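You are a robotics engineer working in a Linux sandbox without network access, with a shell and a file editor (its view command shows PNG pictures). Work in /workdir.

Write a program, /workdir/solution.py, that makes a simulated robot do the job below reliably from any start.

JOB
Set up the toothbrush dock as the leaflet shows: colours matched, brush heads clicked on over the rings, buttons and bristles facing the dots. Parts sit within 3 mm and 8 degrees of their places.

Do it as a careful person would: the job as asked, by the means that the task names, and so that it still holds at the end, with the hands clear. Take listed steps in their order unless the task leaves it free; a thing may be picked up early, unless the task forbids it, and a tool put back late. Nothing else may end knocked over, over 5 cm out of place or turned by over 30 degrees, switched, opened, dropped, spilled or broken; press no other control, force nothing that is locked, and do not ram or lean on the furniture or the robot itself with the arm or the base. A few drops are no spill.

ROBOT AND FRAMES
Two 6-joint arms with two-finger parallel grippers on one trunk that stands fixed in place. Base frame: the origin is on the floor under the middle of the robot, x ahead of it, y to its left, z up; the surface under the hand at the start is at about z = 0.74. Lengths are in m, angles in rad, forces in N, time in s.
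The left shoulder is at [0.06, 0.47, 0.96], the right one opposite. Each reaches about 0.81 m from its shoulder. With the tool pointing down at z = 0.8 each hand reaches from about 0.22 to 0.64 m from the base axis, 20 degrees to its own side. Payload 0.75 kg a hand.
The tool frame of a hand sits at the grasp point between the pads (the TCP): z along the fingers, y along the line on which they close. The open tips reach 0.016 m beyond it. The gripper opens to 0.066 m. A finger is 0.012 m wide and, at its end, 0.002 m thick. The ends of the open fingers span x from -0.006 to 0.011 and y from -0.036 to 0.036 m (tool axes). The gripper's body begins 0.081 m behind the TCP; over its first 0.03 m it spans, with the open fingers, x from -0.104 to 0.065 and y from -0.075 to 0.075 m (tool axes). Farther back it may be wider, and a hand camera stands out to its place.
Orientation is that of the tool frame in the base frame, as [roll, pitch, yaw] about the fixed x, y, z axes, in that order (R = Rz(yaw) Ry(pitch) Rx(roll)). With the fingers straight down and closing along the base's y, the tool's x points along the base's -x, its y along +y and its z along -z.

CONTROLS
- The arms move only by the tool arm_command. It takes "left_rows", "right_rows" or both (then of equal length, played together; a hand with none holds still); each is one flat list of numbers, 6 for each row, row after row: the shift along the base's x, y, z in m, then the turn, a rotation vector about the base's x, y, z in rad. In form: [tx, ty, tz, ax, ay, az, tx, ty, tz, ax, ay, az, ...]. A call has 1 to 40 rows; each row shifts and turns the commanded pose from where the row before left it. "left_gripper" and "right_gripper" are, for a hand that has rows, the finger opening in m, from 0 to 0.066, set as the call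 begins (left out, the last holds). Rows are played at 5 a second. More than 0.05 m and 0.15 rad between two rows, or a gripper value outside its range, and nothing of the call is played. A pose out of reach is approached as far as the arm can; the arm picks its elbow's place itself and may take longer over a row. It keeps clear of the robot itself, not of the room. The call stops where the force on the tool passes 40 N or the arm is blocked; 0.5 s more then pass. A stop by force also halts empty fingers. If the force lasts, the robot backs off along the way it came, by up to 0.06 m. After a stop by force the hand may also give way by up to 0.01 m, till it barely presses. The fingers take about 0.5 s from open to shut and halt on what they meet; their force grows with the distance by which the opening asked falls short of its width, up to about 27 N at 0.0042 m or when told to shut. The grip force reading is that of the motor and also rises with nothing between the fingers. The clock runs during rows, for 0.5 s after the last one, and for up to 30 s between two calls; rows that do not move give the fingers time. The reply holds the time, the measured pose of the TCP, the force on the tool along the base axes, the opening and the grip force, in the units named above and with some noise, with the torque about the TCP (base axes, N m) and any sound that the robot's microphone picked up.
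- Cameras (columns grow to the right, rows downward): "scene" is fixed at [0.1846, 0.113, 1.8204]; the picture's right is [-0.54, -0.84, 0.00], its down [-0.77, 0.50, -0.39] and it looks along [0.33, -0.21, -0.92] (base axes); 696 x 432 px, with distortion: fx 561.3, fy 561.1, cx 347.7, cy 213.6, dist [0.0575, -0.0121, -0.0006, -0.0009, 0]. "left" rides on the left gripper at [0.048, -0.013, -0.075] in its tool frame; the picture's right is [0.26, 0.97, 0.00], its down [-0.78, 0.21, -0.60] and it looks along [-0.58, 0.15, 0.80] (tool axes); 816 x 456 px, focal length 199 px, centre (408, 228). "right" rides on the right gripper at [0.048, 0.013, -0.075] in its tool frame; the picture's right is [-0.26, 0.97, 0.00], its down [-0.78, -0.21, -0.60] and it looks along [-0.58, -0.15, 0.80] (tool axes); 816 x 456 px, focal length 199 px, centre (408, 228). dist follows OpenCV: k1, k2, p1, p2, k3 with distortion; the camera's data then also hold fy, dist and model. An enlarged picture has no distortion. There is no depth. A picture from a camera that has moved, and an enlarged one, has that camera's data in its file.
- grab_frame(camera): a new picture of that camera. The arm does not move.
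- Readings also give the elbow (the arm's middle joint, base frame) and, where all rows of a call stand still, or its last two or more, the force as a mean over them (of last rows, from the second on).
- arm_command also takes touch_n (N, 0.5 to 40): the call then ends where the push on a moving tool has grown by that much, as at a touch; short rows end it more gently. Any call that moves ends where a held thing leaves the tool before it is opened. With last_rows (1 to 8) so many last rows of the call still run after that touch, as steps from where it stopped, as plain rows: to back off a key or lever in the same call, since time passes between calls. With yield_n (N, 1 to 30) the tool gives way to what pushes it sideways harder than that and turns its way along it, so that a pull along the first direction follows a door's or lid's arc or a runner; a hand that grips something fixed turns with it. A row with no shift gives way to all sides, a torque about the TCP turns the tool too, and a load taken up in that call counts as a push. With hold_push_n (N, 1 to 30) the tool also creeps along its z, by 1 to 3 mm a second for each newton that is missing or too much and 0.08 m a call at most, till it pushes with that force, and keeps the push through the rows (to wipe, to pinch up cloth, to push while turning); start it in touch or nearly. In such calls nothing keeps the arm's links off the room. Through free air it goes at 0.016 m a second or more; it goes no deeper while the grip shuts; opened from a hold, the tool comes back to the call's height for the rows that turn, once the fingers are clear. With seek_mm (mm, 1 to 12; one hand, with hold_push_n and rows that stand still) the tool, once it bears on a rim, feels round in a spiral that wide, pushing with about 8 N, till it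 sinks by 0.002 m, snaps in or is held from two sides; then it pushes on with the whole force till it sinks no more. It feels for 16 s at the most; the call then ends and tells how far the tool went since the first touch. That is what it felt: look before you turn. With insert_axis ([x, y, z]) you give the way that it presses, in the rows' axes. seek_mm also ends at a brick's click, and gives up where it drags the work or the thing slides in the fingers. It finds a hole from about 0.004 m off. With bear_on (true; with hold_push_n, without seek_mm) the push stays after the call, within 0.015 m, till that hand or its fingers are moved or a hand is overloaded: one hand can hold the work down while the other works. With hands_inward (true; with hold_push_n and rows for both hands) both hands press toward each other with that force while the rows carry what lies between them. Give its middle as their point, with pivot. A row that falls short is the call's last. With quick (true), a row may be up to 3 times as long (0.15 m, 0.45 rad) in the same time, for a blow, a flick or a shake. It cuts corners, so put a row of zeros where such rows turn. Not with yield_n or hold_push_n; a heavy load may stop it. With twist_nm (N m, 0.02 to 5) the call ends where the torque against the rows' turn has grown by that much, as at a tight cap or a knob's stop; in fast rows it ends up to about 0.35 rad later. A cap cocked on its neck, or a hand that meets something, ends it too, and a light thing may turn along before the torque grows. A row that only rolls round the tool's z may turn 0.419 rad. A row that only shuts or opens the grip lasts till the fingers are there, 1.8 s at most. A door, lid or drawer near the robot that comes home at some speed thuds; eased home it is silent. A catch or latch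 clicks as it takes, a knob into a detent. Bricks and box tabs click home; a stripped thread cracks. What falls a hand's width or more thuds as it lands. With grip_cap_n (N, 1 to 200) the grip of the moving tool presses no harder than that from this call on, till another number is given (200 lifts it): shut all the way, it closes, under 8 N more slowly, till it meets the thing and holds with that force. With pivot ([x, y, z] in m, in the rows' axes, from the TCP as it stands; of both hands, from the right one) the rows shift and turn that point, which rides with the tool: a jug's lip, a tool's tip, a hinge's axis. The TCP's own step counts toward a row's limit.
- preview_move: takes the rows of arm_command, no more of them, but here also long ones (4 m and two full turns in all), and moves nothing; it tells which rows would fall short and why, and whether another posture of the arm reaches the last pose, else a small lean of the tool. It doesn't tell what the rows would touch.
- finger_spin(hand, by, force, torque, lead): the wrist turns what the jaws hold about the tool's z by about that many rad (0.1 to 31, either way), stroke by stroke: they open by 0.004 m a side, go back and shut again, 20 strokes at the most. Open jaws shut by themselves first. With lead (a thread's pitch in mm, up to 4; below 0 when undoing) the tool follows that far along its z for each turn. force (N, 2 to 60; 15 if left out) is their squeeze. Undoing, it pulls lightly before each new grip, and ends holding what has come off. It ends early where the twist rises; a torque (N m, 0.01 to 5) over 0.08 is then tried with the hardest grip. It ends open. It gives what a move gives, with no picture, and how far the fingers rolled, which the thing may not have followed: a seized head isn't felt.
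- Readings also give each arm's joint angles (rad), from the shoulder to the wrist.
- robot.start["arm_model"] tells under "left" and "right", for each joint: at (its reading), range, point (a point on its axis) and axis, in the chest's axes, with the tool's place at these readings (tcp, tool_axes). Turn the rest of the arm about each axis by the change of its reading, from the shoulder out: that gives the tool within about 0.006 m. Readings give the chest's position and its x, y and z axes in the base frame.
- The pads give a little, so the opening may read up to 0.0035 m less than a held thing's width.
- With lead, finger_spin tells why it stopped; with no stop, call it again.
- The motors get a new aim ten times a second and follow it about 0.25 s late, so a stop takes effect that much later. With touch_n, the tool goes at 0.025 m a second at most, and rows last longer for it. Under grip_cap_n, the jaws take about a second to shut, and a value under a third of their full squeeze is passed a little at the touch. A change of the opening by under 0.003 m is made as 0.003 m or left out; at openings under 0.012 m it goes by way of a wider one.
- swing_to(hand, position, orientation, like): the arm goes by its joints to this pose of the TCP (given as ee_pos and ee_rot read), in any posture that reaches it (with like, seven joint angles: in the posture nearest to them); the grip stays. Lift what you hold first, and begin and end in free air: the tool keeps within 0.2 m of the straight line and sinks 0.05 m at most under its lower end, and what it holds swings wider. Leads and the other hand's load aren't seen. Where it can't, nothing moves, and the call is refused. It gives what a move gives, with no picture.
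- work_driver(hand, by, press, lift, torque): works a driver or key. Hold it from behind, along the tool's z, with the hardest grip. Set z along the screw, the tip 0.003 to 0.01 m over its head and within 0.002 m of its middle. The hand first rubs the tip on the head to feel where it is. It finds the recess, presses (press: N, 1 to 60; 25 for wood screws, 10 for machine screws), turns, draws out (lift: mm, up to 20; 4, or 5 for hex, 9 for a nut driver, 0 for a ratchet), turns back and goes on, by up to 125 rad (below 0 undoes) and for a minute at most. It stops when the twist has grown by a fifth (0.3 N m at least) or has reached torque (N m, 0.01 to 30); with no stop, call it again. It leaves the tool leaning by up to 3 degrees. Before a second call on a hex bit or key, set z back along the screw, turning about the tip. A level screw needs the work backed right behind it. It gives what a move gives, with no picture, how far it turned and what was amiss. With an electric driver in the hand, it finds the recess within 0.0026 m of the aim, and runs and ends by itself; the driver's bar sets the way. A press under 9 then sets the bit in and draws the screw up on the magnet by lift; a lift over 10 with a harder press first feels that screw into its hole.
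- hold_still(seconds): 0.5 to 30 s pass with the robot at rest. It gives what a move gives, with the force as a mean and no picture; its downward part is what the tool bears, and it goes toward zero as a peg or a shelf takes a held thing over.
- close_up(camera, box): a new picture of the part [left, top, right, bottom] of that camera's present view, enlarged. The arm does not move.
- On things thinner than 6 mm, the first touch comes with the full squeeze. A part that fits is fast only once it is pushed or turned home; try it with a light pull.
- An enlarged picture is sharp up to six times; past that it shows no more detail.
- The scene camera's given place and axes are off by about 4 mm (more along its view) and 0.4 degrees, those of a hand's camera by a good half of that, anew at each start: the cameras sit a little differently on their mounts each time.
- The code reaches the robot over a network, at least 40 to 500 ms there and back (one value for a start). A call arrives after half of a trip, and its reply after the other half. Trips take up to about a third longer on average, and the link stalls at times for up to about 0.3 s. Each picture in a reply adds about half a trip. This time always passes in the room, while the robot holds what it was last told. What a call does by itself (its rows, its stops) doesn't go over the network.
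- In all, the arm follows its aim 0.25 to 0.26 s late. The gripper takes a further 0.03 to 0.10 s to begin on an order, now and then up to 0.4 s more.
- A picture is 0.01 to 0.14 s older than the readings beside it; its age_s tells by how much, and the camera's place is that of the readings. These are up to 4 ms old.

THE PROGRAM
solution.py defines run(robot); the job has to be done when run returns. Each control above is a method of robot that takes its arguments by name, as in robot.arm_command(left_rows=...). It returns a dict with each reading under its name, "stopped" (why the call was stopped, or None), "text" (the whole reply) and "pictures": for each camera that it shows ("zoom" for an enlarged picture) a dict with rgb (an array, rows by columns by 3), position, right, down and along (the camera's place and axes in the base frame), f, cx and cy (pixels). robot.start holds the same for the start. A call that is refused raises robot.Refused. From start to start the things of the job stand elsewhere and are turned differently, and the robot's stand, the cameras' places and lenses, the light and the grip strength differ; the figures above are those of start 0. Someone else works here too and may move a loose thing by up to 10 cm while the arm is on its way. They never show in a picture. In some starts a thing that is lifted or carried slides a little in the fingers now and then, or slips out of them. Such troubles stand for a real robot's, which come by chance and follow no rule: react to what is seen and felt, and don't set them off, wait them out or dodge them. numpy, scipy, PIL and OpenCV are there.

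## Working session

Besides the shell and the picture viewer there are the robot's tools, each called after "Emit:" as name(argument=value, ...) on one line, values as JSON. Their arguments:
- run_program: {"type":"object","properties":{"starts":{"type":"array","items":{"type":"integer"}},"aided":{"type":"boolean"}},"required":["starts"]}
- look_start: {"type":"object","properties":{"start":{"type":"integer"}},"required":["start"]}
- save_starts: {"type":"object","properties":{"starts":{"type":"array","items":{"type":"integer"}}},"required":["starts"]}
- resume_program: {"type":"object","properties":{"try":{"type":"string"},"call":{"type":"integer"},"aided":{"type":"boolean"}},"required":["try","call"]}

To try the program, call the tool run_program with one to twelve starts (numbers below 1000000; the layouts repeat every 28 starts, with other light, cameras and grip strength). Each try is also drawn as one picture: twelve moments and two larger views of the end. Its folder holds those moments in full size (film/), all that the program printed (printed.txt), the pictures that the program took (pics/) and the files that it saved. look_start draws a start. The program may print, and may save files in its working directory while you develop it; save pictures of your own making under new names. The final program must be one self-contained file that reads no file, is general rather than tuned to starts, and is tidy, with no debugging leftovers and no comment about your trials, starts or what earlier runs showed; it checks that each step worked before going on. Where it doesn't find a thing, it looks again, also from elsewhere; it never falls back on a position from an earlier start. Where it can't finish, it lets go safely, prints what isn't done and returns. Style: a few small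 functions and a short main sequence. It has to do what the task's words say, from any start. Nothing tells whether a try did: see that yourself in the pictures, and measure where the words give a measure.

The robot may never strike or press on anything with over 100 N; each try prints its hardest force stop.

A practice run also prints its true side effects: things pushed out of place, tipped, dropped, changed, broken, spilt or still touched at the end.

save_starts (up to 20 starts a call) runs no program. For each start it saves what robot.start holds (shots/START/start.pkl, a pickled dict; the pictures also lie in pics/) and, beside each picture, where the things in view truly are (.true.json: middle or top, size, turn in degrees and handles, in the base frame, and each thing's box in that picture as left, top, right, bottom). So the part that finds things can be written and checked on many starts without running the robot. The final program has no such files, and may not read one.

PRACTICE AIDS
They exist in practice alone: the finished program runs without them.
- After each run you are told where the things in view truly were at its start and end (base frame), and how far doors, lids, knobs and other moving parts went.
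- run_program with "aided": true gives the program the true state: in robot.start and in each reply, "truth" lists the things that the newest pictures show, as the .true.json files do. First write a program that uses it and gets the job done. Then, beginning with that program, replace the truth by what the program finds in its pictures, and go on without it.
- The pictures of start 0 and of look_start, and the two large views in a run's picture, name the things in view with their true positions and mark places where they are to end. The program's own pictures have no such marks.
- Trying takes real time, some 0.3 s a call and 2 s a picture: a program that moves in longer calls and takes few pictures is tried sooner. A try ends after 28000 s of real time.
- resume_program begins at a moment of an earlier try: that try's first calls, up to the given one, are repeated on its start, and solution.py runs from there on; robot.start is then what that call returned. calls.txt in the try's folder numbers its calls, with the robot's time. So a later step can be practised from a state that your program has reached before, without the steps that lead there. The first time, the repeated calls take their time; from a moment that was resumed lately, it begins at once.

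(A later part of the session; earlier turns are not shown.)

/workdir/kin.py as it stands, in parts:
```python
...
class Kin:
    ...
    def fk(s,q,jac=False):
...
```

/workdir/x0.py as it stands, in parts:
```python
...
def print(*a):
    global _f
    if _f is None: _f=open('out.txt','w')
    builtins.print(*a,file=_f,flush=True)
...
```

View /workdir/v/a.png

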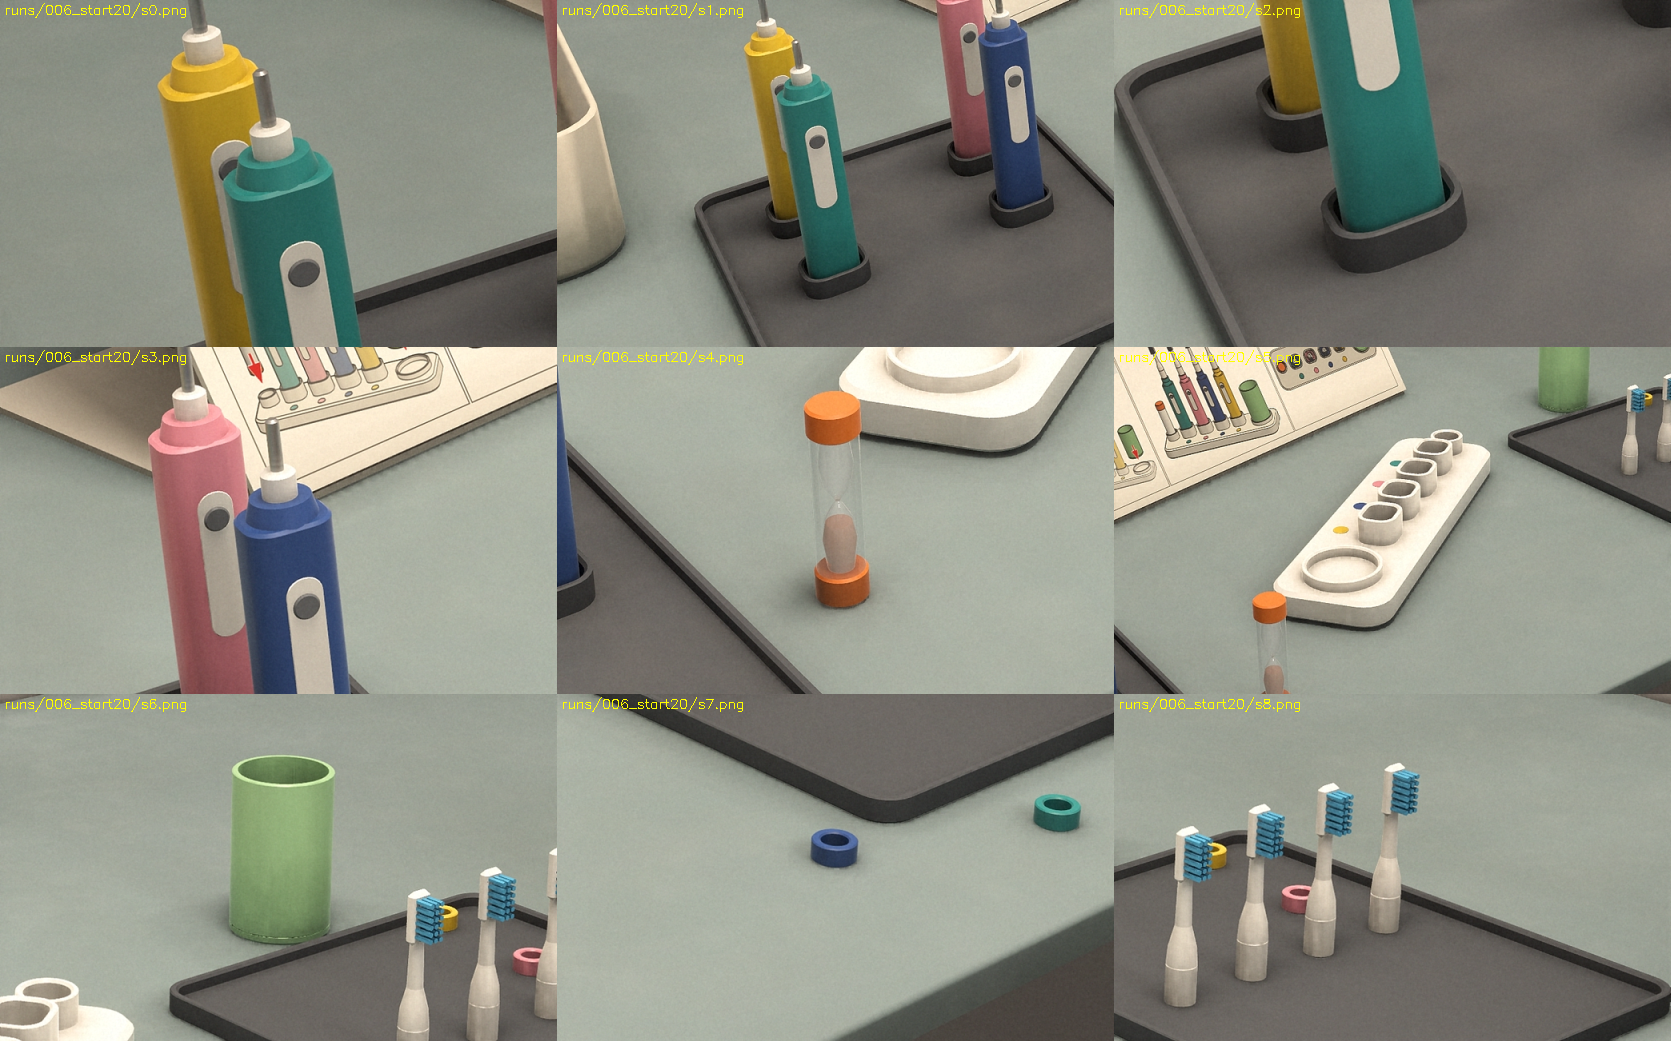

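View /workdir/v/b.png

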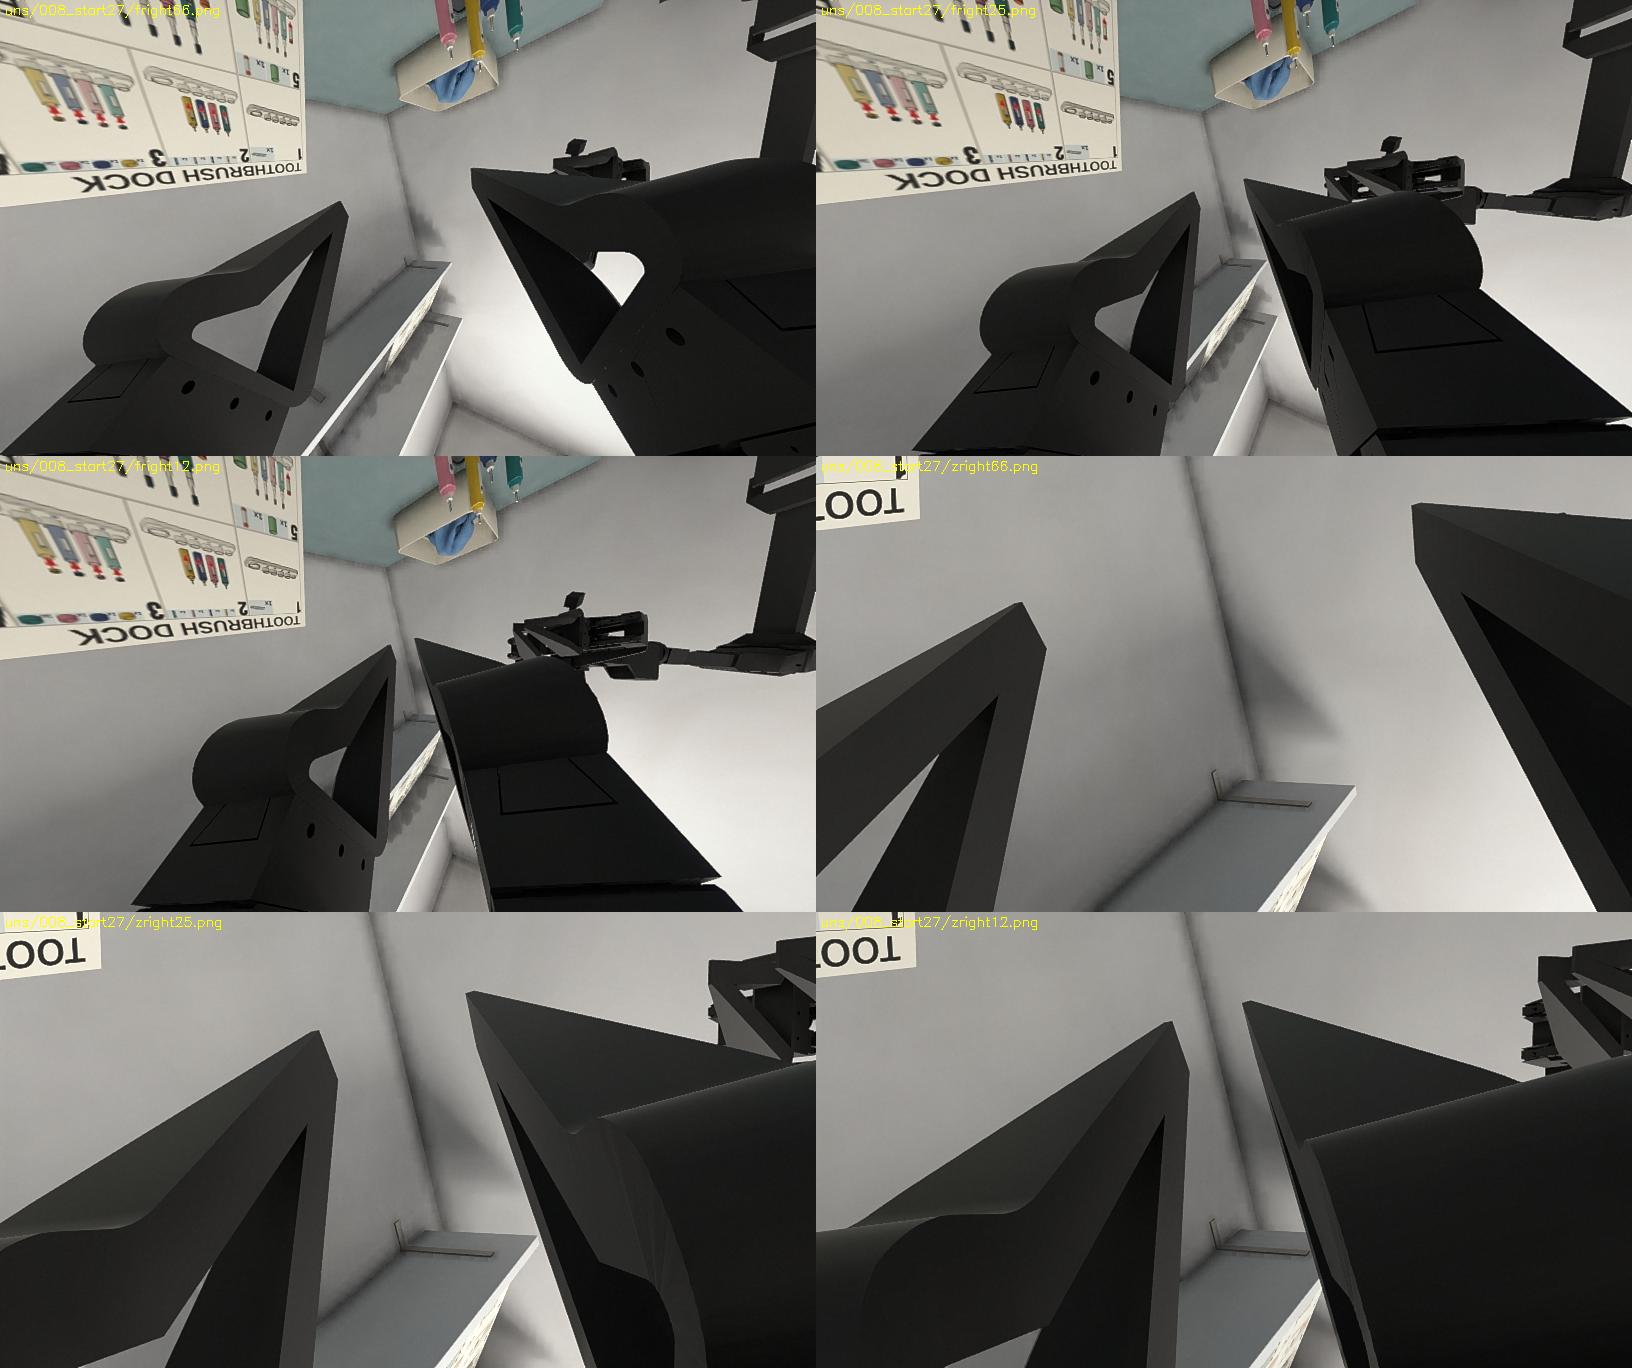

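```bash
cd /workdir && cat solution.py; cat runs/008_start27/out.txt | head -80; cat runs/008_start27/printed.txt | tail -20; python3 -c "
import pickle,numpy as np
d=pickle.load(open('shots/0/start.pkl','rb'))
print(d['arm_model']['right']); print(d.keys())"
```

```text
import sys; sys.path.insert(0,'/workdir')
from x0 import *
from kin import *
def run(robot):
    x=X(robot); D=np.radians
    x.go('left',[0.3,0.45,1.1]); 
    h='right'; K=Kin(robot.start,h)
    x.go(h,[0.42,-0.05,0.95],tool_R(D(45),D(25)),still=3)
    q0=K.ik(*x.cmd[h],np.array(x.last[h+'_joint angles'])[JO])
    rec=[]
    seq=list(range(2,60,2))+list(range(60,-60,-2))+list(range(-60,20,2))+[20]*4+[-30,-30,-30,30,30,30,0,0,40,40,45,45,50,50,0,0,-10,-10,-15,-15]
    for d in seq:
        q=q0+d*1e-3*np.array([.5,1,-1,1,1,1]); x.go(h,*K.fk(q))
        rec.append((x.last['time_s'],q,K.ik(*x.pose(h),q),x.last[h+'_wrist_force'],x.last[h+'_wrist_torque'],np.array(x.last[h+'_joint angles'])[JO]))
    pickle.dump(rec,open('rec.pkl','wb'))
    x.go(h,[0.45,-0.12,1.1],tool_R(D(60),D(70)))
    x.go('left',[0.42,0.1,1.1],tool_R(D(-60),D(70)))
    for g in (0.066,0.045,0.025,0.012,0.0):
        x.go(h,x.cmd[h][0],grip=g,still=3); x.go('left',x.cmd['left'][0],grip=g,still=3)
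        for hh in ('left','right'):
            x.pic(f'f{hh}{int(g*1000)}',hh); x.pic(f'z{hh}{int(g*1000)}',hh,[408-136,228-76,408+136,228+76])
    x.save()
left to [0.3  0.45 1.1 ] err mm [ 2.4 -1.3  1.5] deg [-0.8106  0.8042 -0.1016] F [0.7, -0.5, -2.9] None real 2.8 []
right to [ 0.42 -0.05  0.95] err mm [ 0.1 -4.8 -0.2] deg [-0.0096  0.4217 -0.0834] F [-4.2, -5.6, 0.6] None real 2.5 []
right to [ 0.4194 -0.0494  0.9495] err mm [ 0.5643 -4.9477  0.1403] deg [-0.0258  0.2302  0.1126] F [-3.2, -4.2, -0.1] None real 1.1 []
right to [ 0.4189 -0.0487  0.9489] err mm [ 0.6309 -3.5947  0.7803] deg [0.1504 0.0674 0.2659] F [-4.2, -4.3, -1.3] None real 0.8 []
right to [ 0.4183 -0.0481  0.9484] err mm [ 0.9999 -3.7409  1.5201] deg [ 0.1356 -0.1244  0.2322] F [-3.3, -4.1, -0.6] None real 0.8 []
right to [ 0.4177 -0.0474  0.9478] err mm [ 1.0712 -3.6864  2.0595] deg [ 0.1952 -0.2429  0.3607] F [-3.9, -4.8, -1.3] None real 0.8 []
right to [ 0.4172 -0.0468  0.9473] err mm [ 0.2448 -3.1312  1.0987] deg [0.0459 0.0749 0.2736] F [-4.3, -5.0, -1.4] None real 0.8 []
right to [ 0.4166 -0.0461  0.9468] err mm [ 0.3207 -3.1752  1.5375] deg [0.2594 0.0244 0.3576] F [-1.9, -1.9, 0.4] None real 0.8 []
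right to [ 0.416  -0.0455  0.9462] err mm [ 0.399  -3.3185  2.476 ] deg [ 0.2465 -0.1674  0.4378] F [-2.2, -3.6, 0.2] None real 1.0 []
right to [ 0.4154 -0.0448  0.9457] err mm [ 0.0796 -3.5609  1.4143] deg [0.2999 0.0223 0.0853] F [-3.3, -3.4, -1.0] None real 0.8 []
right to [ 0.4148 -0.0442  0.9451] err mm [ 0.2624 -3.4026  1.8522] deg [ 0.2855 -0.0922  0.0739] F [-3.6, -4.9, -0.8] None real 0.7 []
right to [ 0.4143 -0.0436  0.9446] err mm [-0.1524 -3.3436  1.8897] deg [ 0.2734 -0.284   0.1536] F [-3.5, -4.0, -1.1] None real 0.6 []
right to [ 0.4137 -0.0429  0.9441] err mm [-0.1649 -3.2837  1.227 ] deg [0.2135 0.0314 0.1998] F [-3.7, -4.5, -1.2] None real 0.7 []
right to [ 0.4131 -0.0423  0.9435] err mm [ 0.0249 -3.223   1.6639] deg [ 0.1631 -0.1186  0.3367] F [-2.8, -3.7, -0.2] None real 0.7 []
right to [ 0.4125 -0.0416  0.943 ] err mm [-0.383  -3.1615  2.0005] deg [ 0.2301 -0.3161  0.3818] F [-2.5, -3.8, 0.0] None real 0.9 []
right to [ 0.4119 -0.041   0.9425] err mm [-0.0887 -3.9992  1.1367] deg [ 0.098  -0.0721  0.0366] F [-2.9, -4.3, -1.3] None real 0.8 []
right to [ 0.4113 -0.0404  0.9419] err mm [-0.2921 -3.936   1.5726] deg [ 0.1646 -0.1142  0.1837] F [-1.7, -2.8, 1.4] None real 0.8 []
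right to [ 0.4107 -0.0397  0.9414] err mm [-0.3932 -3.6721  2.1081] deg [ 0.2712 -0.2765  0.1933] F [-1.8, -3.3, 0.6] None real 0.9 []
right to [ 0.4101 -0.0391  0.9409] err mm [-0.392  -4.0072  1.1433] deg [ 0.1061 -0.0665  0.2248] F [-4.5, -5.1, -1.8] None real 0.8 []
right to [ 0.4095 -0.0385  0.9403] err mm [-0.0886 -4.2416  1.8781] deg [ 0.0976 -0.2582  0.3038] F [-3.2, -3.9, -0.9] None real 0.8 []
right to [ 0.4089 -0.0378  0.9398] err mm [-0.1829 -4.875   1.6125] deg [ 0.0897 -0.1386 -0.1016] F [-2.9, -5.1, 0.4] None real 1.0 []
right to [ 0.4083 -0.0372  0.9393] err mm [-0.3749 -4.7076  1.5466] deg [ 0.1229 -0.0609 -0.0497] F [-1.7, -3.2, 1.1] None real 0.8 []
right to [ 0.4077 -0.0366  0.9387] err mm [ 0.1352 -5.0393  0.9802] deg [ 0.0385 -0.1675  0.029 ] F [-3.7, -3.7, 1.1] None real 0.8 []
right to [ 0.4071 -0.0359  0.9382] err mm [ 0.4477 -5.2702  1.0135] deg [ 0.1494 -0.2529  0.0582] F [-3.1, -4.9, -0.8] None real 0.8 []
right to [ 0.4064 -0.0353  0.9377] err mm [ 0.3623 -4.7001  1.5464] deg [ 0.3004 -0.3033  0.1084] F [-2.8, -3.2, 1.0] None real 0.8 []
right to [ 0.4058 -0.0347  0.9371] err mm [-0.2208 -4.2292  0.5789] deg [ 0.2253 -0.0192  0.2364] F [-2.9, -5.3, -0.9] None real 0.7 []
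right to [ 0.4052 -0.034   0.9366] err mm [ 0.0983 -4.5573  1.311 ] deg [ 0.2197 -0.2112  0.1997] F [-3.8, -4.9, -0.8] None real 1.0 []
right to [ 0.4046 -0.0334  0.9361] err mm [-0.3803 -4.0845  1.4427] deg [0.0682 0.0031 0.2838] F [-3.4, -5.2, -0.7] None real 0.7 []
right to [ 0.404  -0.0328  0.9355] err mm [-0.1568 -4.3108  1.974 ] deg [ 0.1437 -0.118   0.4037] F [-3.1, -4.5, -0.1] None real 0.7 []
right to [ 0.4033 -0.0322  0.935 ] err mm [ 0.069  -4.5362  2.8049] deg [ 0.2587 -0.2054 -0.0861] F [-0.2, -1.4, 0.4] None real 0.8 []
right to [ 0.4027 -0.0315  0.9345] err mm [-0.1031 -4.3606  1.3353] deg [ 0.1526  0.0455 -0.0404] F [-3.3, -4.5, -1.0] None real 0.8 []
right to [ 0.4021 -0.0309  0.9339] err mm [ 0.7271 -4.4841  1.3654] deg [ 0.1489 -0.1463 -0.0203] F [-4.9, -5.5, -0.4] None real 0.7 []
right to [ 0.4027 -0.0315  0.9345] err mm [-0.0031 -3.5606  0.9353] deg [ 0.1526  0.0455 -0.0404] F [-2.8, -3.6, 0.2] None real 0.9 []
right to [ 0.4033 -0.0322  0.935 ] err mm [-0.731  -2.8362  0.4049] deg [ 0.2373  0.3073 -0.0764] F [-2.6, -3.3, -0.2] None real 0.8 []
right to [ 0.404  -0.0328  0.9355] err mm [-0.9568 -2.0108 -1.426 ] deg [ 0.2713  0.2209 -0.2156] F [1.1, 1.9, 1.6] None real 1.0 []
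right to [ 0.4046 -0.0334  0.9361] err mm [-1.5803 -1.4845 -2.1573] deg [0.1972 0.4215 0.0866] F [1.0, 2.6, 1.3] None real 0.8 []
right to [ 0.4052 -0.034   0.9366] err mm [-1.3017 -1.4573 -2.689 ] deg [0.1569 0.4218 0.1753] F [1.8, 3.1, 1.2] None real 0.8 []
right to [ 0.4058 -0.0347  0.9371] err mm [-1.7208 -1.1292 -3.4211] deg [0.1621 0.6136 0.0972] F [1.3, 3.5, 2.1] None real 0.7 []
right to [ 0.4064 -0.0353  0.9377] err mm [-2.1377 -0.8001 -4.2536] deg [0.1678 0.8053 0.0191] F [0.9, 2.9, 1.1] None real 1.0 []
right to [ 0.4071 -0.0359  0.9382] err mm [-1.4523 -1.4702 -4.8865] deg [-0.2652  0.6068  0.1077] F [0.2, 0.9, -0.7] None real 0.8 []
right to [ 0.4077 -0.0366  0.9387] err mm [-1.7648 -1.2393 -6.9198] deg [-0.2247  0.5209  0.0795] F [2.9, 4.2, 1.1] None real 0.7 []
right to [ 0.4083 -0.0372  0.9393] err mm [-2.1749 -0.9076 -7.6534] deg [-0.217   0.7126 -0.1143] F [2.4, 2.2, 0.4] None real 0.7 []
right to [ 0.4089 -0.0378  0.9398] err mm [-2.3829 -0.475  -8.2875] deg [-0.2094  0.9041 -0.1937] F [2.5, 2.7, -0.9] None real 0.7 []
right to [ 0.4095 -0.0385  0.9403] err mm [-2.1886 -0.7416 -8.7219] deg [-0.4034  0.915   0.3061] F [3.8, 4.1, 0.8] None real 0.7 []
right to [ 0.4101 -0.0391  0.9409] err mm [-1.592  -1.3072 -9.5567] deg [-0.5119  0.9993  0.0465] F [2.7, 3.8, 1.0] None real 1.1 []
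right to [ 0.4107 -0.0397  0.9414] err mm [ -1.2932  -0.5721 -10.4919] deg [-0.4281  0.8712  0.0735] F [2.8, 3.0, 0.4] None real 0.9 []
right to [ 0.4113 -0.0404  0.9419] err mm [ -1.6921  -0.236  -11.0274] deg [-0.4969  0.9907 -0.0507] F [2.3, 1.7, -0.7] None real 0.8 []
right to [ 0.4119 -0.041   0.9425] err mm [ -1.6887  -0.4992 -11.9633] deg [-0.6058  1.2292  0.0182] F [1.3, 1.6, -1.1] None real 0.8 []
right to [ 0.4125 -0.0416  0.943 ] err mm [ -1.783    0.0385 -12.1995] deg [-0.5955  1.108  -0.0928] F [3.4, 4.4, 0.7] None real 0.8 []
right to [ 0.4131 -0.0423  0.9435] err mm [ -1.5751  -0.923  -14.2361] deg [-0.7838  1.1149  0.2882] F [3.9, 5.8, 0.2] None real 1.0 []
right to [ 0.4137 -0.0429  0.9441] err mm [ -1.6649  -0.7837 -14.773 ] deg [-0.775   1.3052  0.3214] F [2.1, 3.1, -0.2] None real 0.8 []
right to [ 0.4143 -0.0436  0.9446] err mm [ -1.9524  -0.4436 -15.3103] deg [-0.8807  1.3863  0.2875] F [1.3, 2.0, -1.8] None real 0.8 []
right to [ 0.4148 -0.0442  0.9451] err mm [ -1.9376  -0.1026 -16.1478] deg [-0.9052  1.3062  0.2311] F [3.5, 5.6, -0.2] None real 0.8 []
right to [ 0.4154 -0.0448  0.9457] err mm [ -2.5204   0.4391 -16.6857] deg [-0.8939  1.4972  0.1491] F [3.4, 3.9, -1.3] None real 0.8 []
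right to [ 0.416  -0.0455  0.9462] err mm [ -2.401   -0.6185 -18.824 ] deg [-0.9968  1.5781  0.0565] F [3.9, 5.9, 0.0] None real 0.8 []
right to [ 0.4166 -0.0461  0.9468] err mm [ -2.8793  -0.1752 -19.0625] deg [-0.905   1.6863 -0.0255] F [4.0, 4.1, -1.4] None real 1.0 []
right to [ 0.4172 -0.0468  0.9473] err mm [ -2.4552  -0.5312 -19.5013] deg [-0.9687  1.8036 -0.0961] F [2.6, 4.4, -1.3] None real 0.7 []
right to [ 0.4177 -0.0474  0.9478] err mm [ -2.7288  -0.1864 -19.7405] deg [-1.1549  1.8044  0.3947] F [2.4, 4.1, -0.5] None real 0.7 []
right to [ 0.4183 -0.0481  0.9484] err mm [ -2.3001  -0.0409 -17.9799] deg [-0.9318  1.4789  0.3364] F [4.1, 6.1, -0.7] None real 0.7 []
right to [ 0.4189 -0.0487  0.9489] err mm [ -2.7691   0.4053 -18.4197] deg [-0.8377  1.5881  0.2541] F [4.6, 5.9, -0.4] None real 0.6 []
right to [ 0.4194 -0.0494  0.9495] err mm [ -2.3357   0.0523 -18.8597] deg [-0.8988  1.7048  0.182 ] F [2.0, 3.3, -0.8] None real 0.7 []
right to [ 0.42 -0.05  0.95] err mm [ -1.8  -0.1 -19. ] deg [-1.1118  1.7505  0.0967] F [2.1, 4.1, -1.3] None real 1.0 []
right to [ 0.4206 -0.0506  0.9505] err mm [ -1.8619   0.0484 -19.2406] deg [-1.1302  1.7468  0.1727] F [3.5, 3.0, -1.1] None real 0.8 []
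right to [ 0.4211 -0.0513  0.9511] err mm [ -1.8215   0.1975 -19.5814] deg [-1.264   1.7877  0.1098] F [3.3, 3.2, -2.1] None real 0.8 []
right to [ 0.4217 -0.0519  0.9516] err mm [ -1.6787   0.6473 -18.9226] deg [-1.0003  1.4959  0.067 ] F [5.2, 4.6, -0.5] None real 0.8 []
right to [ 0.4222 -0.0526  0.9522] err mm [ -1.3336  -0.1022 -19.264 ] deg [-1.0567  1.6123 -0.0643] F [3.9, 4.4, -1.1] None real 0.7 []
right to [ 0.4228 -0.0532  0.9527] err mm [ -1.2861  -0.051  -18.7056] deg [-1.1487  1.5303  0.363 ] F [4.3, 5.8, 0.0] None real 0.7 []
right to [ 0.4233 -0.0539  0.9532] err mm [ -1.4362   0.0009 -18.5475] deg [-1.2058  1.6449  0.3455] F [5.7, 5.6, -1.1] None real 0.9 []
right to [ 0.4239 -0.0546  0.9538] err mm [ -1.684    0.1534 -18.9896] deg [-1.2607  1.7605  0.2131] F [2.5, 3.7, -0.4] None real 0.7 []
right to [ 0.4244 -0.0552  0.9543] err mm [ -1.1294   0.3066 -18.132 ] deg [-1.0223  1.5194  0.1723] F [4.9, 5.1, -0.2] None real 0.7 []
right to [ 0.425  -0.0559  0.9549] err mm [ -1.4724   0.6604 -18.4746] deg [-1.0762  1.6344  0.0966] F [2.7, 4.8, -1.5] None real 0.6 []
right to [ 0.4255 -0.0565  0.9554] err mm [ -1.413    0.4148 -18.4175] deg [-1.0459  1.6707 -0.0362] F [3.6, 4.3, 0.1] None real 0.7 []
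right to [ 0.4261 -0.0572  0.956 ] err mm [ -1.6512   0.4699 -18.3605] deg [-1.0675  1.8204  0.1985] F [3.3, 5.7, -0.6] None real 0.6 []
right to [ 0.4266 -0.0578  0.9565] err mm [ -1.287    0.1256 -18.4038] deg [-1.1964  1.8559  0.4165] F [5.1, 5.4, -0.1] None real 0.9 []
right to [ 0.4271 -0.0585  0.957 ] err mm [ -1.6204   0.382  -18.7473] deg [-1.1638  1.8923  0.2828] F [5.2, 5.7, -0.5] None real 0.6 []
right to [ 0.4277 -0.0591  0.9576] err mm [ -1.8514   0.0389 -18.891 ] deg [-0.8731  1.6166  0.1834] F [4.7, 5.5, 0.1] None real 0.7 []
right to [ 0.4282 -0.0598  0.9581] err mm [ -1.18    -0.2036 -19.0349] deg [-0.924   1.7306  0.1633] F [3.8, 5.0, 0.1] None real 0.6 []
right to [ 0.4287 -0.0605  0.9587] err mm [ -1.3062   0.0545 -19.579 ] deg [-0.9268  1.7277  0.233 ] F [5.2, 5.3, 0.0] None real 0.6 []
right to [ 0.4292 -0.0611  0.9592] err mm [ -1.93     0.2132 -20.0233] deg [-0.9747  1.8422  0.0976] F [4.1, 4.7, -0.6] None real 0.7 []
right to [ 0.4298 -0.0618  0.9598] err mm [ -1.4514   0.2725 -19.6678] deg [-0.9806  1.9173  0.0196] F [4.1, 4.8, -1.2] None real 0.9 []
{'at': [0.49061, -0.05969, 0.0, 1.68424, 0.00262, 1.52838, 0.48939], 'range': [[-3.05433, 3.05433], [-1.81514, 1.22173], [0.0, 0.0], [0.03491, 3.10669], [-3.05433, 3.05433], [-1.8326, 2.19911], [-3.05433, 3.05433]], 'point': [[0.06, -0.47, -0.048], [0.06, -0.47, 0.0], [0.06, -0.47, 0.0], [0.0966, -0.4504, 0.303], [0.2728, -0.3563, 0.2923], [0.3609, -0.3093, 0.2869], [0.3597, -0.3096, 0.1822]], 'axis': [[0.0, 0.0, 1.0], [-0.4712, 0.882, 0.0], [0.0, 0.0, 0.0], [-0.4712, 0.882, 0.0], [0.8808, 0.4705, -0.0538], [-0.471, 0.8821, 0.0026], [-0.0112, -0.0031, -0.9999]], 'slides': [False, False, False, False, False, False, False], 'tcp': [0.3587, -0.3099, 0.0872], 'tool_axes': [[-0.9999, -0.0002, 0.0104], [-0.0003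, 1.0, -0.0031], [-0.0104, -0.0031, -0.9999]]}
dict_keys(['stopped', 'text', 'time_s', 'left_ee_pos', 'left_ee_rot', 'left_wrist_force', 'left_wrist_torque', 'left_grip_width', 'left_gripper_force', 'left_joint angles', 'left_elbow', 'right_ee_pos', 'right_ee_rot', 'right_wrist_force', 'right_wrist_torque', 'right_grip_width', 'right_gripper_force', 'right_joint angles', 'right_elbow', 'chest position', 'chest axes', 'pictures', 'arm_model'])
```

```bash
cd /workdir && python3 -c "
import pickle,numpy as np
np.set_printoptions(precision=1,suppress=True,linewidth=170,formatter={'float':lambda v:'%6.1f'%v})
from kin import *
rec=pickle.load(open('runs/008_start27/rec.pkl','rb'))
K=Kin(pickle.load(open('shots/27/start.pkl','rb')),'right')
q0=rec[0][1]
for i,(t,qc,qm,F,Tq,qj) in enumerate(rec):
    if i<45 or i>125:
        p,R,J,_=K.fk(qm,True)
        print('%3d'%i,(qc-q0)*1e3,(qm-q0)*1e3,(J.T@np.r_[F,Tq])*10)
"
```

```text
  0 [   0.0    0.0    0.0    0.0    0.0    0.0] [  -9.1  -10.2   15.1    9.2   -2.4  -14.7] [  -1.8    2.2   15.1   -0.3   10.7   -0.0]
  1 [   1.0    2.0   -2.0    2.0    2.0    2.0] [  -6.8   -7.4   10.9   11.6   -3.2  -14.2] [   2.3    6.5   19.1    0.5   10.7   -0.3]
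  2 [   2.0    4.0   -4.0    4.0    4.0    4.0] [  -5.4   -6.7    9.1    9.8   -2.0  -10.0] [  -0.9    3.1   15.1   -0.5    9.3   -0.2]
  3 [   3.0    6.0   -6.0    6.0    6.0    6.0] [  -4.5   -6.1    8.1   11.9   -1.8  -10.5] [  -0.7    6.9   19.9   -0.3   11.4   -0.3]
  4 [   4.0    8.0   -8.0    8.0    8.0    8.0] [  -2.1   -0.6    2.1   15.5    6.3   -5.9] [   0.5    6.8   20.6    0.1   11.5   -0.3]
  5 [   5.0   10.0  -10.0   10.0   10.0   10.0] [  -2.2   -0.8    3.2   20.7    4.0   -7.5] [   1.4   -1.0    6.3    0.1    5.4   -0.3]
  6 [   6.0   12.0  -12.0   12.0   12.0   12.0] [  -0.7   -1.0    2.0   20.0    5.4   -5.7] [  -3.7    0.0   10.7   -1.0    8.1    0.0]
  7 [   7.0   14.0  -14.0   14.0   14.0   14.0] [   0.4    1.5    2.5   22.3    6.0    3.0] [   2.2    4.8   14.7    0.2    8.1   -0.5]
  8 [   8.0   16.0  -16.0   16.0   16.0   16.0] [   2.0    3.3   -0.3   21.9    8.0    6.6] [  -2.0    3.7   17.2   -0.3   10.2   -0.1]
  9 [   9.0   18.0  -18.0   18.0   18.0   18.0] [   4.6    3.4    1.2   20.5    6.4    9.9] [   0.9    6.2   17.3    0.3   10.0   -0.2]
 10 [  10.0   20.0  -20.0   20.0   20.0   20.0] [   4.2    8.4   -4.7   27.9   13.5    7.8] [  -0.2    6.0   18.2   -0.3   10.2   -0.1]
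 11 [  11.0   22.0  -22.0   22.0   22.0   22.0] [   5.6   10.0   -7.2   27.9   15.4    8.2] [  -1.1    1.0   12.1   -0.7    7.9   -0.3]
 12 [  12.0   24.0  -24.0   24.0   24.0   24.0] [   8.0    9.3   -5.0   27.2   12.9   11.7] [  -2.6    0.5   11.6   -0.6    8.1   -0.1]
 13 [  13.0   26.0  -26.0   26.0   26.0   26.0] [   7.7   13.0   -8.1   29.0   18.8   18.8] [  -2.6    7.1   17.3   -1.1    9.5   -0.3]
 14 [  14.0   28.0  -28.0   28.0   28.0   28.0] [   8.6   13.6   -8.8   32.5   19.6   17.5] [  -2.4   -6.5    4.0   -1.0    5.6   -0.3]
 15 [  15.0   30.0  -30.0   30.0   30.0   30.0] [  10.5   13.7   -8.8   32.9   18.2   20.8] [  -3.3   -2.3    7.9   -1.2    6.7   -0.5]
 16 [  16.0   32.0  -32.0   32.0   32.0   32.0] [  10.6   18.2  -12.8   36.8   24.2   20.6] [   1.7    9.8   23.0   -0.0   12.5   -0.4]
 17 [  17.0   34.0  -34.0   34.0   34.0   34.0] [  11.6   18.5  -13.8   36.3   25.1   21.9] [  -0.4    5.4   16.1   -0.3    9.5    0.2]
 18 [  18.0   36.0  -36.0   36.0   36.0   36.0] [  12.5   19.6  -13.9   36.7   27.5   31.9] [  -5.0   -2.5   12.3   -1.7    8.9   -0.4]
 19 [  19.0   38.0  -38.0   38.0   38.0   38.0] [  13.4   21.9  -16.3   40.9   30.0   32.1] [  -3.6   -4.6    6.1   -1.3    6.5   -0.3]
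 20 [  20.0   40.0  -40.0   40.0   40.0   40.0] [  13.8   24.6  -17.4   41.0   30.4   32.5] [   3.2   -4.5   10.2    0.5    9.3   -0.3]
 21 [  21.0   42.0  -42.0   42.0   42.0   42.0] [  13.9   25.3  -16.6   43.8   28.5   32.8] [  -3.3    5.3   17.8   -1.7   10.9   -0.6]
 22 [  22.0   44.0  -44.0   44.0   44.0   44.0] [  15.3   26.6  -18.7   47.1   28.7   33.9] [   1.1   -4.1    8.1    0.0    7.7   -0.3]
 23 [  23.0   46.0  -46.0   46.0   46.0   46.0] [  16.3   31.8  -23.7   53.7   34.6   32.2] [  -5.6    5.0   17.7   -2.1   10.4   -0.3]
 24 [  24.0   48.0  -48.0   48.0   48.0   48.0] [  17.6   31.8  -24.3   52.1   35.3   36.1] [  -0.6    4.0   17.4   -0.3   10.2    0.0]
 25 [  25.0   50.0  -50.0   50.0   50.0   50.0] [  19.3   36.3  -32.1   55.9   44.9   36.8] [  -3.1    3.8   17.4   -1.5   10.5   -0.3]
 26 [  26.0   52.0  -52.0   52.0   52.0   52.0] [  19.6   36.4  -32.1   58.2   44.6   35.7] [  -2.1    1.0   13.9   -1.1    9.4   -0.2]
 27 [  27.0   54.0  -54.0   54.0   54.0   54.0] [  21.3   36.0  -32.4   56.0   44.6   48.8] [  -3.9   -0.5    3.2   -1.3    3.4   -0.0]
 28 [  28.0   56.0  -56.0   56.0   56.0   56.0] [  21.8   41.8  -36.6   61.2   49.3   48.5] [  -0.9    5.5   17.0   -0.9    9.7   -0.4]
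 29 [  29.0   58.0  -58.0   58.0   58.0   58.0] [  22.3   44.1  -38.6   60.5   49.0   50.3] [   2.5    2.5   19.4    0.4   12.5   -0.2]
 30 [  28.0   56.0  -56.0   56.0   56.0   56.0] [  22.7   44.6  -39.8   60.8   49.7   49.6] [   0.2   -0.8   10.5   -0.4    7.6   -0.4]
 31 [  27.0   54.0  -54.0   54.0   54.0   54.0] [  22.1   44.4  -39.5   63.5   49.2   47.5] [   0.2    0.7   10.4   -0.4    6.6   -0.3]
 32 [  26.0   52.0  -52.0   52.0   52.0   52.0] [  23.2   45.1  -35.2   58.5   40.8   51.2] [   2.1   -7.9  -10.0    0.6   -3.7   -0.3]
 33 [  25.0   50.0  -50.0   50.0   50.0   50.0] [  22.4   45.7  -35.8   61.1   42.1   42.4] [   4.6   -6.3  -10.2    1.1   -4.3   -0.1]
 34 [  24.0   48.0  -48.0   48.0   48.0   48.0] [  20.9   45.2  -34.6   59.6   39.9   38.0] [   2.8   -6.0  -12.2    0.4   -5.9   -0.2]
 35 [  23.0   46.0  -46.0   46.0   46.0   46.0] [  20.2   45.0  -33.6   59.9   39.1   37.1] [   6.1  -10.8  -15.2    2.5   -6.3    0.5]
 36 [  22.0   44.0  -44.0   44.0   44.0   44.0] [  19.4   44.9  -32.5   60.3   38.0   36.3] [   5.6   -6.0  -10.7    2.0   -5.2    0.5]
 37 [  21.0   42.0  -42.0   42.0   42.0   42.0] [  19.1   45.3  -33.2   50.1   40.1   35.6] [   2.2    2.6   -0.7    0.9   -2.0    0.1]
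 38 [  20.0   40.0  -40.0   40.0   40.0   40.0] [  19.2   44.3  -25.5   46.4   29.9   35.9] [   1.7   -5.9  -16.0    1.0   -8.7    0.4]
 39 [  19.0   38.0  -38.0   38.0   38.0   38.0] [  18.8   44.1  -24.5   45.7   29.1   37.8] [  -3.0   -2.0   -9.0   -0.3   -5.2    0.4]
 40 [  18.0   36.0  -36.0   36.0   36.0   36.0] [  17.9   44.6  -24.9   46.1   29.1   36.7] [  -1.2    4.1   -6.4   -0.1   -6.0   -0.0]
 41 [  17.0   34.0  -34.0   34.0   34.0   34.0] [  15.6   44.2  -24.8   46.6   30.0   23.2] [  -2.3   -4.6  -16.4   -0.1   -9.5    0.4]
 42 [  16.0   32.0  -32.0   32.0   32.0   32.0] [  13.7   44.1  -23.7   42.8   29.5   25.5] [   1.4   -6.2  -15.5    0.5   -8.7    0.2]
 43 [  15.0   30.0  -30.0   30.0   30.0   30.0] [  13.4   44.2  -21.2   39.7   22.4   24.2] [  -1.8   -2.4  -11.4    0.1   -6.9    0.4]
 44 [  14.0   28.0  -28.0   28.0   28.0   28.0] [  13.5   43.9  -20.9   37.1   22.6   25.9] [  -3.8    2.4   -5.5   -1.0   -5.2   -0.0]
126 [   6.0   12.0  -12.0   12.0   12.0   12.0] [   1.5    2.3   -1.0   15.9    9.3    7.1] [  -6.2    6.3   20.9   -1.8   12.3   -0.2]
127 [   7.0   14.0  -14.0   14.0   14.0   14.0] [   2.8    3.0   -1.7   17.2   10.1    6.6] [   0.8    1.5   12.8    0.0    8.3   -0.2]
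128 [   8.0   16.0  -16.0   16.0   16.0   16.0] [   4.6    4.9   -4.4   17.9   11.8    9.6] [  -0.7    1.9   11.9   -0.7    8.1   -0.3]
129 [   9.0   18.0  -18.0   18.0   18.0   18.0] [   4.9    3.8   -1.6   22.1    6.6   10.0] [  -1.2   -7.7   -4.4   -0.5    0.4   -0.0]
130 [   9.0   18.0  -18.0   18.0   18.0   18.0] [   5.1    3.8   -0.7   21.9    5.6   10.3] [   1.9  -11.7   -7.8    0.5   -0.7    0.3]
131 [   9.0   18.0  -18.0   18.0   18.0   18.0] [   5.1    3.5    0.5   21.9    4.7   10.3] [  -3.4   -7.4   -5.4   -1.3   -0.4   -0.1]
132 [   9.0   18.0  -18.0   18.0   18.0   18.0] [   5.0    4.6   -1.0   22.8    7.2    8.8] [   1.5   -3.2   -3.0   -0.1   -0.3   -0.6]
133 [ -16.0  -32.0   32.0  -32.0  -32.0  -32.0] [ -17.5    1.7   28.8  -12.4  -25.1  -42.0] [   2.0    1.0  -18.4    0.4  -12.4    0.2]
134 [ -16.0  -32.0   32.0  -32.0  -32.0  -32.0] [ -17.7   -0.2   31.7  -17.2  -30.1  -42.5] [   6.6    0.5  -16.9    1.6  -11.0   -0.2]
135 [ -16.0  -32.0   32.0  -32.0  -32.0  -32.0] [ -18.0   -0.8   32.4  -17.0  -30.1  -42.8] [   4.7    3.9  -13.4    1.5   -9.9    0.4]
136 [  14.0   28.0  -28.0   28.0   28.0   28.0] [   7.2   10.3   -0.9   34.4   12.7   16.8] [  -2.8    5.5   18.3   -1.4   10.7   -0.3]
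137 [  14.0   28.0  -28.0   28.0   28.0   28.0] [   7.6   12.1   -3.9   34.5   16.0   17.3] [  -2.6    4.1   18.5   -1.2   11.1   -0.4]
138 [  14.0   28.0  -28.0   28.0   28.0   28.0] [   8.1   13.5   -6.6   34.2   17.2   17.9] [   0.1    3.9   15.7   -0.3    9.5   -0.1]
139 [  -1.0   -2.0    2.0   -2.0   -2.0   -2.0] [  -1.6   12.2    1.6   14.5    0.1   -9.1] [  -3.6   -6.9  -17.1   -0.5   -8.8    0.6]
140 [  -1.0   -2.0    2.0   -2.0   -2.0   -2.0] [  -1.8   11.8    6.0   11.4   -3.6  -10.8] [  -0.1   -4.6  -15.5    0.2   -8.7    0.3]
141 [  19.0   38.0  -38.0   38.0   38.0   38.0] [  13.7   23.7  -16.8   39.5   26.3   24.8] [  -3.4    5.9   20.6   -1.2   12.4   -0.3]
142 [  19.0   38.0  -38.0   38.0   38.0   38.0] [  13.6   24.2  -18.7   46.1   27.7   25.3] [   1.6    3.2   16.5   -0.1   10.5   -0.4]
143 [  21.5   43.0  -43.0   43.0   43.0   43.0] [  16.8   30.4  -25.2   44.1   33.5   40.0] [  -7.4    6.5   20.9   -2.5   12.1   -0.1]
144 [  21.5   43.0  -43.0   43.0   43.0   43.0] [  16.1   30.4  -25.1   46.7   32.2   37.7] [  -0.4    3.7   15.1   -0.3    9.0   -0.4]
145 [  24.0   48.0  -48.0   48.0   48.0   48.0] [  17.6   33.0  -26.0   51.1   35.7   38.6] [  -0.3    6.6   21.1   -0.9   12.2   -0.7]
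146 [  24.0   48.0  -48.0   48.0   48.0   48.0] [  18.5   34.0  -26.3   50.7   35.0   39.7] [   3.7    5.8   17.7    0.3    9.9   -0.4]
147 [  -1.0   -2.0    2.0   -2.0   -2.0   -2.0] [  -0.6   30.2    2.2   12.0    0.8   -7.6] [  -0.4    0.1  -18.6    0.1  -12.3    0.2]
148 [  -1.0   -2.0    2.0   -2.0   -2.0   -2.0] [  -2.7   28.7    2.6   11.4    1.1  -11.1] [  -1.2    0.9  -13.6   -0.5   -9.1    0.1]
149 [  -6.0  -12.0   12.0  -12.0  -12.0  -12.0] [  -6.5   19.3   12.4    2.5   -7.8  -19.9] [   0.3   -6.6  -24.3    0.1  -14.2    0.4]
150 [  -6.0  -12.0   12.0  -12.0  -12.0  -12.0] [  -6.9   18.9   12.7    2.7   -7.7  -20.4] [   4.5   -2.6  -18.8    1.7  -11.7    0.4]
151 [  -8.5  -17.0   17.0  -17.0  -17.0  -17.0] [ -10.7   13.7   20.0    0.6  -18.7  -24.3] [   0.5    3.1  -15.6    0.3  -11.5    0.1]
152 [  -8.5  -17.0   17.0  -17.0  -17.0  -17.0] [ -11.3   11.9   21.9    0.9  -18.8  -25.0] [  -0.2   -0.4  -16.8   -0.2  -10.6    0.2]
```

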